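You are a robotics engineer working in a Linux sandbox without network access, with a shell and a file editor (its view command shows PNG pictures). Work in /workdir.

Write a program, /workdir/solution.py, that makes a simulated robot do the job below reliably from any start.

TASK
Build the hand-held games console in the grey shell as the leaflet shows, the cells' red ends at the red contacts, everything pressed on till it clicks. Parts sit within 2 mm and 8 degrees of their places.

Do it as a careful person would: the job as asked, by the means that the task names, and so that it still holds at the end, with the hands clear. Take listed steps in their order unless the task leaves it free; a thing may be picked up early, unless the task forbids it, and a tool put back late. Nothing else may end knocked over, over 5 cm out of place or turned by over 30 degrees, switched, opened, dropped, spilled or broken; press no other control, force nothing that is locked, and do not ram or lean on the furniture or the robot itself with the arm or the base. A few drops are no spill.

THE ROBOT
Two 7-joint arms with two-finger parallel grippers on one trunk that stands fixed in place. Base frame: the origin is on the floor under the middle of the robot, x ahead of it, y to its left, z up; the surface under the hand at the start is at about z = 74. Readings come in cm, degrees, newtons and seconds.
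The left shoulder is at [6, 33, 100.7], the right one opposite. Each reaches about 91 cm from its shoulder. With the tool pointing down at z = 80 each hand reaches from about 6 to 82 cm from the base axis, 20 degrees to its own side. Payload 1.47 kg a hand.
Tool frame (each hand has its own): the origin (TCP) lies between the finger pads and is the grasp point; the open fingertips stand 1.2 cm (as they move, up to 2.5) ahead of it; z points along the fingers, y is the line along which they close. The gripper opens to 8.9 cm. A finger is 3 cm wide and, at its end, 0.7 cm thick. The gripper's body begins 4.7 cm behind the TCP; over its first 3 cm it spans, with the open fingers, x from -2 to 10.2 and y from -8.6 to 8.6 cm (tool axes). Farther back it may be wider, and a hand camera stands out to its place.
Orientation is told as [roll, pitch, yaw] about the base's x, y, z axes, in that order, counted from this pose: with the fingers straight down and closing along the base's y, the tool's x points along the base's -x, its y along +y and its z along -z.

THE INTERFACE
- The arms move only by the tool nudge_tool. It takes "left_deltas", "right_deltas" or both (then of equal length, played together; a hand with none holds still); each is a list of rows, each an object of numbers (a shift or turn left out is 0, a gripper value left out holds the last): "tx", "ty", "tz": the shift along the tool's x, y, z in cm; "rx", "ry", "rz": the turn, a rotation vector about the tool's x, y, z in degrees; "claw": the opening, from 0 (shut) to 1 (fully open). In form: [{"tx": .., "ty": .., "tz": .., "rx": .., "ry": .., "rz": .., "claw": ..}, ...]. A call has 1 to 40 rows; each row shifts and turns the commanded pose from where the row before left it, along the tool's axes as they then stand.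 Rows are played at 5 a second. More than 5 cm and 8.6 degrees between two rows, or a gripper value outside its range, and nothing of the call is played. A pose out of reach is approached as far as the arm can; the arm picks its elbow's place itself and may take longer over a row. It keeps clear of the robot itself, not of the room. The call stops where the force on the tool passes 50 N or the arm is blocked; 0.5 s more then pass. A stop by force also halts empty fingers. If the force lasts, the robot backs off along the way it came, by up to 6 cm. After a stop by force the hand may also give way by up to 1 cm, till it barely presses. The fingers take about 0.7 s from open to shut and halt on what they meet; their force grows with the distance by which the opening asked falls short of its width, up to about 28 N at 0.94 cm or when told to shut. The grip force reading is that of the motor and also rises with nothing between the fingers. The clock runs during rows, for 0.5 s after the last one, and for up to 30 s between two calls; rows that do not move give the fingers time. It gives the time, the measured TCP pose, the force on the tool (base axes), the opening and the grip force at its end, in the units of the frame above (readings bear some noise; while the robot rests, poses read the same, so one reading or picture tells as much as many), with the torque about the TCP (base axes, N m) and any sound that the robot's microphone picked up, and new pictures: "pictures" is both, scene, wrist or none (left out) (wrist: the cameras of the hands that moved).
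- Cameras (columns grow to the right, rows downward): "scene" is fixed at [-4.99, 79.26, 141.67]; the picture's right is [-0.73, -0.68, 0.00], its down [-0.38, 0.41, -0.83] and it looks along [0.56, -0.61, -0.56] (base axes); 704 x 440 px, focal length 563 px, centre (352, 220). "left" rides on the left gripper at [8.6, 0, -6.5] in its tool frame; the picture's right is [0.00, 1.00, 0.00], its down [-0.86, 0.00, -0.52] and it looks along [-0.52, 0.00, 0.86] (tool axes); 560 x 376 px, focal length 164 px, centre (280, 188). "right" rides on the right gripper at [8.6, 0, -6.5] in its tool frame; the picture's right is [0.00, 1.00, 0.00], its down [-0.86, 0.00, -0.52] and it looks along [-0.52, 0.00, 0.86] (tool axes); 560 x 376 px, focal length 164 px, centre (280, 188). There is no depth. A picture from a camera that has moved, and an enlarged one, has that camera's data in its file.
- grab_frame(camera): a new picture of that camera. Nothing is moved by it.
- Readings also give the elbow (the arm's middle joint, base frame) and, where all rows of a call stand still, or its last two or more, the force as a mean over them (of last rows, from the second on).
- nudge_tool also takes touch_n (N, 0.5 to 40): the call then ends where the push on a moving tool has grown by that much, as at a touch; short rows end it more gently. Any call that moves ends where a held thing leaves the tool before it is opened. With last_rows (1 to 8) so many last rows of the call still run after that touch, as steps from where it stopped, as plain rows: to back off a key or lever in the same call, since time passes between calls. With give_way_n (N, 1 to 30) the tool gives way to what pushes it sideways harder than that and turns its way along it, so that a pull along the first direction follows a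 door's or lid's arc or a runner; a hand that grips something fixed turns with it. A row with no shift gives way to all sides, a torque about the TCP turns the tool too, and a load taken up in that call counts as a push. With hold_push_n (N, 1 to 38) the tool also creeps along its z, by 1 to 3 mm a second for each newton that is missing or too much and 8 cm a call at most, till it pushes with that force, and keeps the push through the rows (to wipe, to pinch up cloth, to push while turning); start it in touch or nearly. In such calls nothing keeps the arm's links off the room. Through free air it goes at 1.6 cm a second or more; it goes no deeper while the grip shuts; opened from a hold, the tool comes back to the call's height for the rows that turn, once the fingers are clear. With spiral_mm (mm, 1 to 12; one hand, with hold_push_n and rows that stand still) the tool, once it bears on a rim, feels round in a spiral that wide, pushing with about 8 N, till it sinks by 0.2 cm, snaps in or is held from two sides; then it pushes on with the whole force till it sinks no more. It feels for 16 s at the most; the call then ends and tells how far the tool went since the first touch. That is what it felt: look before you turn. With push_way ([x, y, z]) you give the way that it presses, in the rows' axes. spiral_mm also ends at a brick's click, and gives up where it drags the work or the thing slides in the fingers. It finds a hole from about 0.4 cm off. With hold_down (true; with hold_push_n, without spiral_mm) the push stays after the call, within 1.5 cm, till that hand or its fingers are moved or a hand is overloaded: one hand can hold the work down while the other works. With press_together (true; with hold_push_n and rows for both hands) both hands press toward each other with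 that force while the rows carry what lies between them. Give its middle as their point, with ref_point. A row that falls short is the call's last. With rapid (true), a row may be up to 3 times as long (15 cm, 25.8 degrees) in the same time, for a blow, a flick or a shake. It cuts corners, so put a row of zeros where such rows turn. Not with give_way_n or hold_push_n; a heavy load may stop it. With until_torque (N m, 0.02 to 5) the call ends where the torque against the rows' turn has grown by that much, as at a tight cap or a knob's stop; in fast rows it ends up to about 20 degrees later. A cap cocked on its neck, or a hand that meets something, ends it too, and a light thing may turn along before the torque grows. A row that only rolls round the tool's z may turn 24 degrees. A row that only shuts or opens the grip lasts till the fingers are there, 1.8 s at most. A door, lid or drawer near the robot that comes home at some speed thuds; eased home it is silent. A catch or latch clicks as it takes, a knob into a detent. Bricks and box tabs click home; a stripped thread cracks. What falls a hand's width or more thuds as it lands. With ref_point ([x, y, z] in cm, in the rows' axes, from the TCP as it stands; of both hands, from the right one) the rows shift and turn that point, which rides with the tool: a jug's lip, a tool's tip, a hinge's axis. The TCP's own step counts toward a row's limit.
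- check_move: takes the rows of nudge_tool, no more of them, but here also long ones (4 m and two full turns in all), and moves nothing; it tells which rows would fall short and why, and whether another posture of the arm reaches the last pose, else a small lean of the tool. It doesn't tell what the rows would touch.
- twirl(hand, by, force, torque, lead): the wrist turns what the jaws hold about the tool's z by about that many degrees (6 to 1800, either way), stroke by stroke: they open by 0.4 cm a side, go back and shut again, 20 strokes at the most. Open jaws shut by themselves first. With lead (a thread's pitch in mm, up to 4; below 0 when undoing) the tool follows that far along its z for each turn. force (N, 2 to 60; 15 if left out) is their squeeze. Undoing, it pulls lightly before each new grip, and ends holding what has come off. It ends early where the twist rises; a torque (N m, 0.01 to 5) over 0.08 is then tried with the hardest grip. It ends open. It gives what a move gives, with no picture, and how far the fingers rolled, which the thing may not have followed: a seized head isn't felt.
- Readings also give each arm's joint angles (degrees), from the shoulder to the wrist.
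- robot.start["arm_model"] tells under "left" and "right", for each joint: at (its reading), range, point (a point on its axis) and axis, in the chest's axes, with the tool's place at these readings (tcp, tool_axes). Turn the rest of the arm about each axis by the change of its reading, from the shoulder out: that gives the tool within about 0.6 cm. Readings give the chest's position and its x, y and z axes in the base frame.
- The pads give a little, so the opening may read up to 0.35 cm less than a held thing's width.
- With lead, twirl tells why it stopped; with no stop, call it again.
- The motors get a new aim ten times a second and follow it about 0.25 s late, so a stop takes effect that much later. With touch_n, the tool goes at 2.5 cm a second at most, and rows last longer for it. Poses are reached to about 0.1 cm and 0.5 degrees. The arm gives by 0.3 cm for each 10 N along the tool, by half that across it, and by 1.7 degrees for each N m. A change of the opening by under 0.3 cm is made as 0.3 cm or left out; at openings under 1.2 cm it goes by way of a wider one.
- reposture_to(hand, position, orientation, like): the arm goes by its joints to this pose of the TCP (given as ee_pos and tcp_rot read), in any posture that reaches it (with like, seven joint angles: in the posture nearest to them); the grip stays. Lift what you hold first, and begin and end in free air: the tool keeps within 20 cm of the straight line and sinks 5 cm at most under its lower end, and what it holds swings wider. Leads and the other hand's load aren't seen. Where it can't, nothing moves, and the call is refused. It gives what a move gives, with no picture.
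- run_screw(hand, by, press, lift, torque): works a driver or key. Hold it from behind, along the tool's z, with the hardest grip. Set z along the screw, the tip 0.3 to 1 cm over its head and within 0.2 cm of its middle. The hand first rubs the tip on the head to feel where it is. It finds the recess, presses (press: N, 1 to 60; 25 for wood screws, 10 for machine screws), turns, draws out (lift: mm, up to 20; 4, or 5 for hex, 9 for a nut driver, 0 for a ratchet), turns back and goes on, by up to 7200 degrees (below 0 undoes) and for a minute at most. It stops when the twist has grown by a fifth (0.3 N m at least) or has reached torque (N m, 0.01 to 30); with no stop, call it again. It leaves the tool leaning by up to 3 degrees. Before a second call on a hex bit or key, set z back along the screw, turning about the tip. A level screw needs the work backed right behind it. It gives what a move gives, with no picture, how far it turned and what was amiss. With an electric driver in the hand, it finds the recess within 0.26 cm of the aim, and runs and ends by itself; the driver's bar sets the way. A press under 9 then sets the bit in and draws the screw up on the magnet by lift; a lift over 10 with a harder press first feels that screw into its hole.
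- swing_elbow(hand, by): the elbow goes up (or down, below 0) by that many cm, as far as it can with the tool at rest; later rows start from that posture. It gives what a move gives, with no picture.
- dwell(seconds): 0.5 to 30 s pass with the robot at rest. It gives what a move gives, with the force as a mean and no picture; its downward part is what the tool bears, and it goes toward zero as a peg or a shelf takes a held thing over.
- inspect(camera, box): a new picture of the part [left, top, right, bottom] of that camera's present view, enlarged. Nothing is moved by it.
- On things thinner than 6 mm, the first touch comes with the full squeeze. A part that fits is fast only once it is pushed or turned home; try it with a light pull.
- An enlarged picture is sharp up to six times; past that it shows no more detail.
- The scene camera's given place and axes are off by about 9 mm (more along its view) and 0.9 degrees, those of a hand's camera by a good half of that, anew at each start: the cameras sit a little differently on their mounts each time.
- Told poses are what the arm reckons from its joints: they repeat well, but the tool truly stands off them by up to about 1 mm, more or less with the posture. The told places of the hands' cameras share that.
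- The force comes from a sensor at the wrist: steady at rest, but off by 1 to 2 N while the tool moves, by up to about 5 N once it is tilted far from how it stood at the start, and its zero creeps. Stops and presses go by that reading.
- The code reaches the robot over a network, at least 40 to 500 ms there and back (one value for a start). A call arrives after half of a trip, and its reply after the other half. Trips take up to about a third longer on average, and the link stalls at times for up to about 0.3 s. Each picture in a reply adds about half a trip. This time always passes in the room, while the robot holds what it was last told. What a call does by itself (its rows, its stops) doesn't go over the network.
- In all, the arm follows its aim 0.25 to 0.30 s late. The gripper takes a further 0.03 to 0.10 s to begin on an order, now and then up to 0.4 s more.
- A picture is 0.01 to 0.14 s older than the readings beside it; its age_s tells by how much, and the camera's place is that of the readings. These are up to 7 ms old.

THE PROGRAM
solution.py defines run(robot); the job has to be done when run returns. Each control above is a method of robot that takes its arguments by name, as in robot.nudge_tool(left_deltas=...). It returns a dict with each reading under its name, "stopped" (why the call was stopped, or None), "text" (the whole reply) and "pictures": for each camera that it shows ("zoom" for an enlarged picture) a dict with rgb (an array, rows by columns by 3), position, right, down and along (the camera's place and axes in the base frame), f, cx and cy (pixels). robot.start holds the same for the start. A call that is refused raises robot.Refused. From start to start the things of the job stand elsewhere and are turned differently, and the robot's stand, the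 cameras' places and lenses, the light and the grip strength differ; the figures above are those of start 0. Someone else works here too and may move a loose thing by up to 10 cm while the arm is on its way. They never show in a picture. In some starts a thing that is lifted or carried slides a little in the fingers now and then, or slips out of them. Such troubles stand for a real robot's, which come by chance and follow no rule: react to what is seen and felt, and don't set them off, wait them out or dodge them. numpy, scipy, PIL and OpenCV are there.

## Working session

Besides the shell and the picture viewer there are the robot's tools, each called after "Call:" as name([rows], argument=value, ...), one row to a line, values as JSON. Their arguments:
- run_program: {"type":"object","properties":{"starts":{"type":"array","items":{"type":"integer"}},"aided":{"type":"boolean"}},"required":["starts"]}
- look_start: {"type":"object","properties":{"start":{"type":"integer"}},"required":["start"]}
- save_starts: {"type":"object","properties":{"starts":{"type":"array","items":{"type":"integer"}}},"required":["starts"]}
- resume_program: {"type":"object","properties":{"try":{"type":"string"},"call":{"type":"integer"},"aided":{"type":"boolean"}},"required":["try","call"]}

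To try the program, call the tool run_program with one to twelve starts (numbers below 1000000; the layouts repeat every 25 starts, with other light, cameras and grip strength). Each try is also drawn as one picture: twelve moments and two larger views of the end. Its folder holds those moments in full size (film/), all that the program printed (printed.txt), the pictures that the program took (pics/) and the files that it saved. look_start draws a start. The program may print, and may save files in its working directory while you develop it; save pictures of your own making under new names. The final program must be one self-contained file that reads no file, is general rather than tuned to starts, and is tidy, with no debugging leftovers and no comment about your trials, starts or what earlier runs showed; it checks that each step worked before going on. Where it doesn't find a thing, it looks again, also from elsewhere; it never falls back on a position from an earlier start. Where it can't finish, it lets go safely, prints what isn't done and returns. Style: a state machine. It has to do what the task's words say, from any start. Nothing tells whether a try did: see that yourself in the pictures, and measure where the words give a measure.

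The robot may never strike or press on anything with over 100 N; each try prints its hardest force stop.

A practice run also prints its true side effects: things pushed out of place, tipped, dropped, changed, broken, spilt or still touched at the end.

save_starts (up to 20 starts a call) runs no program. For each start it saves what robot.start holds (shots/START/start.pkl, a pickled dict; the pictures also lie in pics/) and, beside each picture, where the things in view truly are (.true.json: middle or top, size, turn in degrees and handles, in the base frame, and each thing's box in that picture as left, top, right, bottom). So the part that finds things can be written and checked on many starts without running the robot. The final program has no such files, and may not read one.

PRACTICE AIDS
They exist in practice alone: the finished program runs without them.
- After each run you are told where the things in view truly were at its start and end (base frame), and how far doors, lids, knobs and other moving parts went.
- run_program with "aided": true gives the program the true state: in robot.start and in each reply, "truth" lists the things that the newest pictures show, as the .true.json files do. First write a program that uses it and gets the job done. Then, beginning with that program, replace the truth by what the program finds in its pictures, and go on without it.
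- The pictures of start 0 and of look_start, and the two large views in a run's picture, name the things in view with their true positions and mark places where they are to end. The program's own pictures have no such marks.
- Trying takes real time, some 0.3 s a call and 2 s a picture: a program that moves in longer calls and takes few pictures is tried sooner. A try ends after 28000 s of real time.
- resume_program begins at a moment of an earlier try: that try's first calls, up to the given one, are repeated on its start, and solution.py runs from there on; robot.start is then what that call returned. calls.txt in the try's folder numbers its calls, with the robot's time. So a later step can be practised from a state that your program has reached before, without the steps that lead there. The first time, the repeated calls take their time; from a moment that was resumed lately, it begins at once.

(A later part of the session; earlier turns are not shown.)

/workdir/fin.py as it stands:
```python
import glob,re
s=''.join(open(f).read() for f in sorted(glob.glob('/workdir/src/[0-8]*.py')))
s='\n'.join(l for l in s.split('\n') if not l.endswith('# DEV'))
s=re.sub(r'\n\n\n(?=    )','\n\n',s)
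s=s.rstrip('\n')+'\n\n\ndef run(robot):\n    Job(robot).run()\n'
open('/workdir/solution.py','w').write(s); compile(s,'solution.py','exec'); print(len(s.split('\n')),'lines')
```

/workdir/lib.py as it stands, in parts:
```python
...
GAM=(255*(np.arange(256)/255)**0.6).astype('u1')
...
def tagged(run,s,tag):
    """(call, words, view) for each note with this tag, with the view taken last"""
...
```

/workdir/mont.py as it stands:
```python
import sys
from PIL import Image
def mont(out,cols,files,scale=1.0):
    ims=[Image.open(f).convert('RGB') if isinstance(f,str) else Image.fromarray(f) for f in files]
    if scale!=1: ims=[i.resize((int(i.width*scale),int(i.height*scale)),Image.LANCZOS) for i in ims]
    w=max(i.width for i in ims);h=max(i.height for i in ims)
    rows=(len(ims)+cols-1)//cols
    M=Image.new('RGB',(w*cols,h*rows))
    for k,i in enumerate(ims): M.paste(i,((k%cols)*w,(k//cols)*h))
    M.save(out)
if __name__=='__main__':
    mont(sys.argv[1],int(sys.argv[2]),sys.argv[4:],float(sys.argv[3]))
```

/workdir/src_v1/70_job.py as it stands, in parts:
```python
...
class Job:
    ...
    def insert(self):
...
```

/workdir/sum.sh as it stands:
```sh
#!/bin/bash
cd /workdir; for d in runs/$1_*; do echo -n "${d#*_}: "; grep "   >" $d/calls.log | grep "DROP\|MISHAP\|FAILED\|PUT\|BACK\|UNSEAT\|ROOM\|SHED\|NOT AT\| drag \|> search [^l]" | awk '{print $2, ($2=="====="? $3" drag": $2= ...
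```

Call:
run_program(starts=[48,73,98,123])

```text
start 48: the program ran to its end; ended at 694 s after 421 calls; force stops 0; side effects: none; picture: runs/032_start48/film.png
truly, at the start (base frame, cm): grey console shell middle [67.9, 13.8, 75.4], turned -89.0 degrees; green main board middle [78.5, 26.3, 74.4], turned -102.0 degrees; white key board middle [53.4, 19.9, 75.3], turned 134.0 degrees; purple key board middle [55.2, -10.7, 75.3], turned -43.0 degrees; teal lithium cell middle [55.9, 51.4, 74.9], turned -54.0 degrees; teal lithium cell middle [45.2, 33.1, 74.9], turned 44.0 degrees; blue computer module middle [53.1, -22.2, 74.7], turned 52.0 degrees; black direction pad middle [70.9, 47.5, 74.9], turned 94.0 degrees; red button middle [52.7, 9.3, 74.7], turned 137.0 degrees; yellow button middle [65.0, -26.8, 74.7], turned 51.0 degrees; orange grip cover middle [83.7, 41.0, 75.0], turned 92.0 degrees; cream grip cover middle [69.3, -4.9, 75.0], turned 169.0 degrees; black screen cover middle [42.3, -1.9, 75.0], turned 165.0 degrees; grey thumb cap middle [54.2, 1.3, 74.8], turned -49.0 degrees; grey thumb cap middle [73.3, -14.9, 74.8], turned -139.0 degrees; cream cell rest middle [58.8, 42.0, 74.5], turned -90.0 degrees
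truly, at the end (base frame, cm): grey console shell middle [39.0, 8.6, 75.4], turned 3.0 degrees; green main board middle [38.9, 10.3, 76.7], turned 3.0 degrees; white key board middle [30.5, 8.2, 77.6], turned 3.0 degrees; purple key board middle [47.5, 9.0, 77.6], turned 3.0 degrees; teal lithium cell middle [47.5, 9.1, 75.2], turned 3.0 degrees; teal lithium cell middle [30.5, 8.2, 75.2], turned 3.0 degrees; blue computer module middle [38.9, 10.3, 77.2], turned 3.0 degrees; black direction pad middle [30.5, 6.6, 77.7], turned 3.0 degrees; red button middle [48.4, 8.4, 77.7], turned 113.0 degrees; yellow button middle [46.7, 6.9, 77.7], turned 105.0 degrees; orange grip cover middle [30.5, 8.2, 77.3], turned 3.0 degrees; cream grip cover middle [47.5, 9.1, 77.3], turned 3.0 degrees; black screen cover middle [38.9, 10.3, 77.3], turned -177.0 degrees; grey thumb cap middle [30.3, 10.4, 79.1], turned -61.0 degrees; grey thumb cap middle [47.3, 11.2, 79.1], turned -106.0 degrees
The console is built.

start 73: the program ran to its end; ended at 895 s after 459 calls; force stops 0; side effects: none; picture: runs/032_start73/film.png
truly, at the start (base frame, cm): grey console shell middle [67.9, 13.8, 75.4], turned -89.0 degrees; green main board middle [78.5, 26.3, 74.4], turned -102.0 degrees; white key board middle [53.4, 19.9, 75.3], turned 134.0 degrees; purple key board middle [55.2, -10.7, 75.3], turned -43.0 degrees; teal lithium cell middle [55.9, 51.4, 74.9], turned -54.0 degrees; teal lithium cell middle [45.2, 33.1, 74.9], turned 44.0 degrees; blue computer module middle [53.1, -22.2, 74.7], turned 52.0 degrees; black direction pad middle [70.9, 47.5, 74.9], turned 94.0 degrees; red button middle [52.7, 9.3, 74.7], turned 137.0 degrees; yellow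 button middle [65.0, -26.8, 74.7], turned 51.0 degrees; orange grip cover middle [83.7, 41.0, 75.0], turned 92.0 degrees; cream grip cover middle [69.3, -4.9, 75.0], turned 169.0 degrees; black screen cover middle [42.3, -1.9, 75.0], turned 165.0 degrees; grey thumb cap middle [54.2, 1.3, 74.8], turned -49.0 degrees; grey thumb cap middle [73.3, -14.9, 74.8], turned -139.0 degrees; cream cell rest middle [58.8, 42.0, 74.5], turned -90.0 degrees
truly, at the end (base frame, cm): grey console shell middle [39.7, 9.0, 75.4], turned 2.0 degrees; green main board middle [39.7, 10.7, 76.7], turned 2.0 degrees; white key board middle [31.2, 8.8, 77.6], turned 2.0 degrees; purple key board middle [48.1, 9.2, 77.6], turned 2.0 degrees; teal lithium cell middle [48.2, 9.3, 75.2], turned 3.0 degrees; teal lithium cell middle [31.2, 8.8, 75.2], turned 2.0 degrees; blue computer module middle [39.7, 10.7, 77.2], turned 2.0 degrees; black direction pad middle [31.3, 7.2, 77.7], turned 1.0 degrees; red button middle [49.1, 8.6, 77.7], turned -30.0 degrees; yellow button middle [47.3, 7.1, 77.7], turned 113.0 degrees; orange grip cover middle [31.2, 8.8, 77.3], turned 2.0 degrees; cream grip cover middle [48.2, 9.3, 77.3], turned 2.0 degrees; black screen cover middle [39.6, 10.7, 77.3], turned -178.0 degrees; grey thumb cap middle [31.1, 11.0, 79.1], turned -62.0 degrees; grey thumb cap middle [48.1, 11.4, 79.1], turned -108.0 degrees
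The console is built.

start 98: the program ran to its end; ended at 654 s after 417 calls; force stops 0; side effects: none; picture: runs/032_start98/film.png
truly, at the start (base frame, cm): grey console shell middle [67.9, 13.8, 75.4], turned -89.0 degrees; green main board middle [78.5, 26.3, 74.4], turned -102.0 degrees; white key board middle [53.4, 19.9, 75.3], turned 134.0 degrees; purple key board middle [55.2, -10.7, 75.3], turned -43.0 degrees; teal lithium cell middle [55.9, 51.4, 74.9], turned -54.0 degrees; teal lithium cell middle [45.2, 33.1, 74.9], turned 44.0 degrees; blue computer module middle [53.1, -22.2, 74.7], turned 52.0 degrees; black direction pad middle [70.9, 47.5, 74.9], turned 94.0 degrees; red button middle [52.7, 9.3, 74.7], turned 137.0 degrees; yellow button middle [65.0, -26.8, 74.7], turned 51.0 degrees; orange grip cover middle [83.7, 41.0, 75.0], turned 92.0 degrees; cream grip cover middle [69.3, -4.9, 75.0], turned 169.0 degrees; black screen cover middle [42.3, -1.9, 75.0], turned 165.0 degrees; grey thumb cap middle [54.2, 1.3, 74.8], turned -49.0 degrees; grey thumb cap middle [73.3, -14.9, 74.8], turned -139.0 degrees; cream cell rest middle [58.8, 42.0, 74.5], turned -90.0 degrees
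truly, at the end (base frame, cm): grey console shell middle [39.5, 8.9, 75.4], turned 3.0 degrees; green main board middle [39.4, 10.6, 76.7], turned 3.0 degrees; white key board middle [31.0, 8.5, 77.6], turned 3.0 degrees; purple key board middle [47.9, 9.4, 77.6], turned 3.0 degrees; teal lithium cell middle [48.0, 9.4, 75.2], turned 4.0 degrees; teal lithium cell middle [31.0, 8.4, 75.2], turned 4.0 degrees; blue computer module middle [39.4, 10.6, 77.2], turned 3.0 degrees; black direction pad middle [31.1, 6.9, 77.7], turned 3.0 degrees; red button middle [48.9, 8.8, 77.7], turned -25.0 degrees; yellow button middle [47.2, 7.2, 77.7], turned 126.0 degrees; orange grip cover middle [31.0, 8.4, 77.3], turned 3.0 degrees; cream grip cover middle [48.0, 9.4, 77.3], turned 3.0 degrees; black screen cover middle [39.4, 10.6, 77.3], turned -177.0 degrees; grey thumb cap middle [30.8, 10.6, 79.1], turned -61.0 degrees; grey thumb cap middle [47.8, 11.6, 79.1], turned -106.0 degrees
The console is built.

start 123: the program ran to its end; ended at 697 s after 427 calls; force stops 0; side effects: none; picture: runs/032_start123/film.png
truly, at the start (base frame, cm): grey console shell middle [67.9, 13.9, 75.4], turned -89.0 degrees; green main board middle [78.5, 26.4, 74.4], turned -102.0 degrees; white key board middle [53.4, 19.9, 75.3], turned 134.0 degrees; purple key board middle [55.2, -10.7, 75.3], turned -43.0 degrees; teal lithium cell middle [55.9, 51.4, 74.9], turned -54.0 degrees; teal lithium cell middle [45.2, 33.1, 74.9], turned 44.0 degrees; blue computer module middle [53.2, -22.2, 74.7], turned 52.0 degrees; black direction pad middle [70.9, 47.5, 74.9], turned 94.0 degrees; red button middle [52.7, 9.4, 74.7], turned 137.0 degrees; yellow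 button middle [65.0, -26.8, 74.7], turned 51.0 degrees; orange grip cover middle [83.7, 41.1, 75.0], turned 92.0 degrees; cream grip cover middle [69.3, -4.9, 75.0], turned 169.0 degrees; black screen cover middle [42.3, -1.9, 75.0], turned 165.0 degrees; grey thumb cap middle [54.2, 1.3, 74.8], turned -49.0 degrees; grey thumb cap middle [73.3, -14.9, 74.8], turned -139.0 degrees; cream cell rest middle [58.8, 42.0, 74.5], turned -90.0 degrees
truly, at the end (base frame, cm): grey console shell middle [38.5, 9.9, 75.4], turned 1.0 degrees; green main board middle [38.5, 11.6, 76.7], turned 1.0 degrees; white key board middle [30.0, 9.7, 77.6], turned 1.0 degrees; purple key board middle [47.0, 10.0, 77.6], turned 1.0 degrees; teal lithium cell middle [47.0, 10.1, 75.2], turned -180.0 degrees; teal lithium cell middle [30.1, 9.7, 75.2], turned 0.0 degrees; blue computer module middle [38.5, 11.6, 77.2], turned 1.0 degrees; black direction pad middle [30.0, 8.1, 77.7], turned 1.0 degrees; red button middle [47.9, 9.4, 77.7], turned 107.0 degrees; yellow button middle [46.1, 7.9, 77.7], turned 113.0 degrees; orange grip cover middle [30.0, 9.7, 77.3], turned 1.0 degrees; cream grip cover middle [47.0, 10.1, 77.3], turned 1.0 degrees; black screen cover middle [38.5, 11.6, 77.3], turned -179.0 degrees; grey thumb cap middle [30.0, 11.9, 79.1], turned -63.0 degrees; grey thumb cap middle [47.0, 12.2, 79.1], turned -109.0 degrees
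The console is built.
```

```bash
cd /workdir && ./sum.sh 032
```

```text
start123: GRASP ,search cell, snaps 11 thud 0
start48:  snaps 11 thud 0
start73: GRASP ,search main,PUT , snaps 11 thud 0
start98:  snaps 11 thud 0
```

```bash
cd /workdir; awk '/===== left cell/{f=1} /===== main/{f=0} f' runs/032_start123/calls.log | grep "   >\|heard" | grep -v "choose at\|> push\|> shell" | cut -c1-170 | sed "s/J3 .* J7 [-0-9]*//; s/nudge //"; grep -B3 "GRASP FAILED" runs/032_start73/calls.log | cut -c1-170; python - <<'EOF'
import sys; sys.path.insert(0,'/workdir')
from lib import *
T=[(n,v) for n,w,v in tagged(32,123,'held') if w[0] in('white','purple','main')]
C=[(n,v) for n,w,v in tagged(32,123,'held') if w[0]=='cell']
mont('v/d123.png',2,[GAM[v.rgb] for n,v in (C[-1],T[0])],1.0)
EOF
```

```text
   > ===== left cell seat left 0.2
   > relocate cell [('l', 0.75, 0.77), ('l', 0.37, 0.7), ('l', 0.75, 0.77), ('l', 0.75, 0.77)] [0.02 0.10 0.00 | 0.0 0.0 -0.1]
   > weight cell 0.2
   > held cell 0.76 139 [-0.05 -0.04 0.00 | 0.0 0.3 -0.6]
   > held cell 0.65 150 [-0.00 -0.01 0.00 | 0.0 0.1 -0.1]
   > low [-0.01 0.02 1.24 | -0.2 -0.3 0.0]
   > touch [0.10 -0.02 -0.68 | -0.5 -0.3 0.1]
#63 t111.2 {'hold_push_n': 14} l n5 [29.65, 9.78, 78.54] [0.2, 0.3, 89.9] F[-3.6, 1.0, 14.3] g0.00/22  heard: snap rt2.4
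   > ===== right cell seat left 0.4
   > relocate cell [('l', 0.96, 0.83), ('l', 0.31, 0.75), ('l', 0.96, 0.83), ('l', 0.96, 0.83)] [-0.11 -0.00 -0.00 | -0.0 -0.0 -0.4]
   > GRASP FAILED 0.0 [0.01 0.02 0.04 | 0.1 0.2 0.2]
   > ===== right cell seat left 4.9
   > relocate cell [('l', 0.04, 0.04), ('l', 0.04, 0.02), ('l', 0.04, 0.04)] [0.22 0.19 0.00 | 0.0 -0.0 4.0]
   > search level cell False lying [64.86 53.16 74.00 | -0.0 0.0 136.1]
   > search cell False lying [64.86 53.16 74.00 | -0.0 0.0 136.1]
   > ===== right cell seat left 1.7
   > relocate cell [('l', 0.79, 0.87), ('l', 0.39, 0.79), ('l', 0.79, 0.87), ('l', 0.79, 0.87)] [-0.04 0.20 -0.00 | 0.0 0.0 -0.3]
   > weight cell 1.1
   > held cell 0.72 175 [-0.10 -0.03 -0.00 | 0.0 0.3 -0.7]
   > held cell 0.66 170 [-0.00 0.01 -0.00 | 0.0 0.1 -0.1]
   > low [-0.02 -0.11 1.24 | -0.3 0.0 -0.3]
   > touch [0.06 -0.06 -0.62 | 0.1 0.1 0.4]
#100 t165.1 {'hold_push_n': 14} l n5 [46.74, 9.91, 78.57] [-0.3, 0.2, 90.1] F[-3.8, 2.6, 13.3] g0.00/22  heard: snap rt2.1
#90 t190.2 nudge  l n3 [76.78, 23.6, 79.5] [0.1, 10.0, 168.4] F[0.3, -0.5, -0.4] g2.20/0 J3 2 J7 -4  rt2.6
#91 t192.4 nudge {'touch_n': 6} l n6 [76.76, 23.6, 76.79] [0.1, 10.0, 168.4] F[0.2, 0.0, 0.2] g2.20/0 J3 2 J7 -4  rt1.9
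#92 t193.8 nudge  l n1 [76.75, 23.61, 76.81] [0.1, 10.0, 168.4] F[0.0, 0.0, 0.1] g0.00/22 J3 2 J7 -4  rt1.1
   > GRASP FAILED 0.0 [-0.07 -0.00 0.04 | -0.1 -0.0 0.0]
```

View /workdir/v/d123.png

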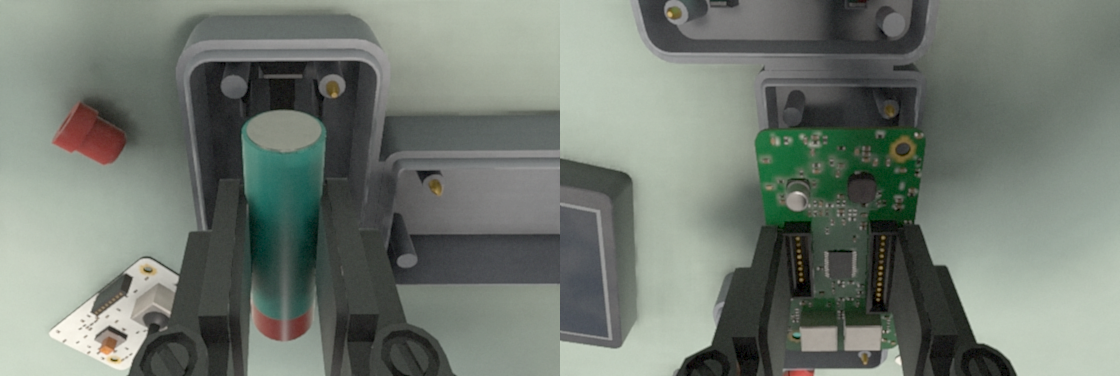

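```bash
cd /workdir && python fin.py && wc solution.py && grep -n -i -E "DEV|debug|truth|open\(|pickle|imwrite|start [0-9]|trial|run [0-9]" solution.py | head -30; python -m pyflakes solution.py 2>&1 | head; cp solution.py fallback_v6.py; ls
```

```text
1791 lines
 1790 12043 96639 solution.py
python3.13: No module named pyflakes
__pycache__
cal006.pkl
dev
dims.py
dims2.py
elb.py
fallback_v2.py
fallback_v3.py
fallback_v4.py
fallback_v5.py
fallback_v6.py
fin.py
ins.py
lay.py
lib.py
mk.sh
mont.py
ortho.py
pics
poses006.pkl
poses006b.pkl
rectv.py
res.py
rs.sh
runs
shots
showshots.py
sift.py
sl.sh
solution.py
src
src_v1
src_v2
src_v3
src_v4
src_v5
src_v6
start0
sum.sh
t.py
t2.py
t3.py
tl.sh
v
```

```bash
cd /workdir; cat fin.py; wc src/*
```

```text
import glob,re
s=''.join(open(f).read() for f in sorted(glob.glob('/workdir/src/[0-8]*.py')))
s='\n'.join(l for l in s.split('\n') if not l.endswith('# DEV'))
s=re.sub(r'\n\n\n(?=    )','\n\n',s)
s=s.rstrip('\n')+'\n\n\ndef run(robot):\n    Job(robot).run()\n'
open('/workdir/solution.py','w').write(s); compile(s,'solution.py','exec'); print(len(s.split('\n')),'lines')
   10    42   292 src/00_head.py
   42    89   837 src/10_geom.py
   96   666  4633 src/20_body.py
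  153  1310  9578 src/30_parts.py
  133   882  6978 src/40_fit.py
  200  1524 11163 src/45_find.py
  227  1395 11441 src/50_arm.py
  191  1389 10930 src/60_bench.py
  222  1921 14701 src/65_plan.py
  550  3111 28934 src/70_job.py
 1824 12329 99487 total
```

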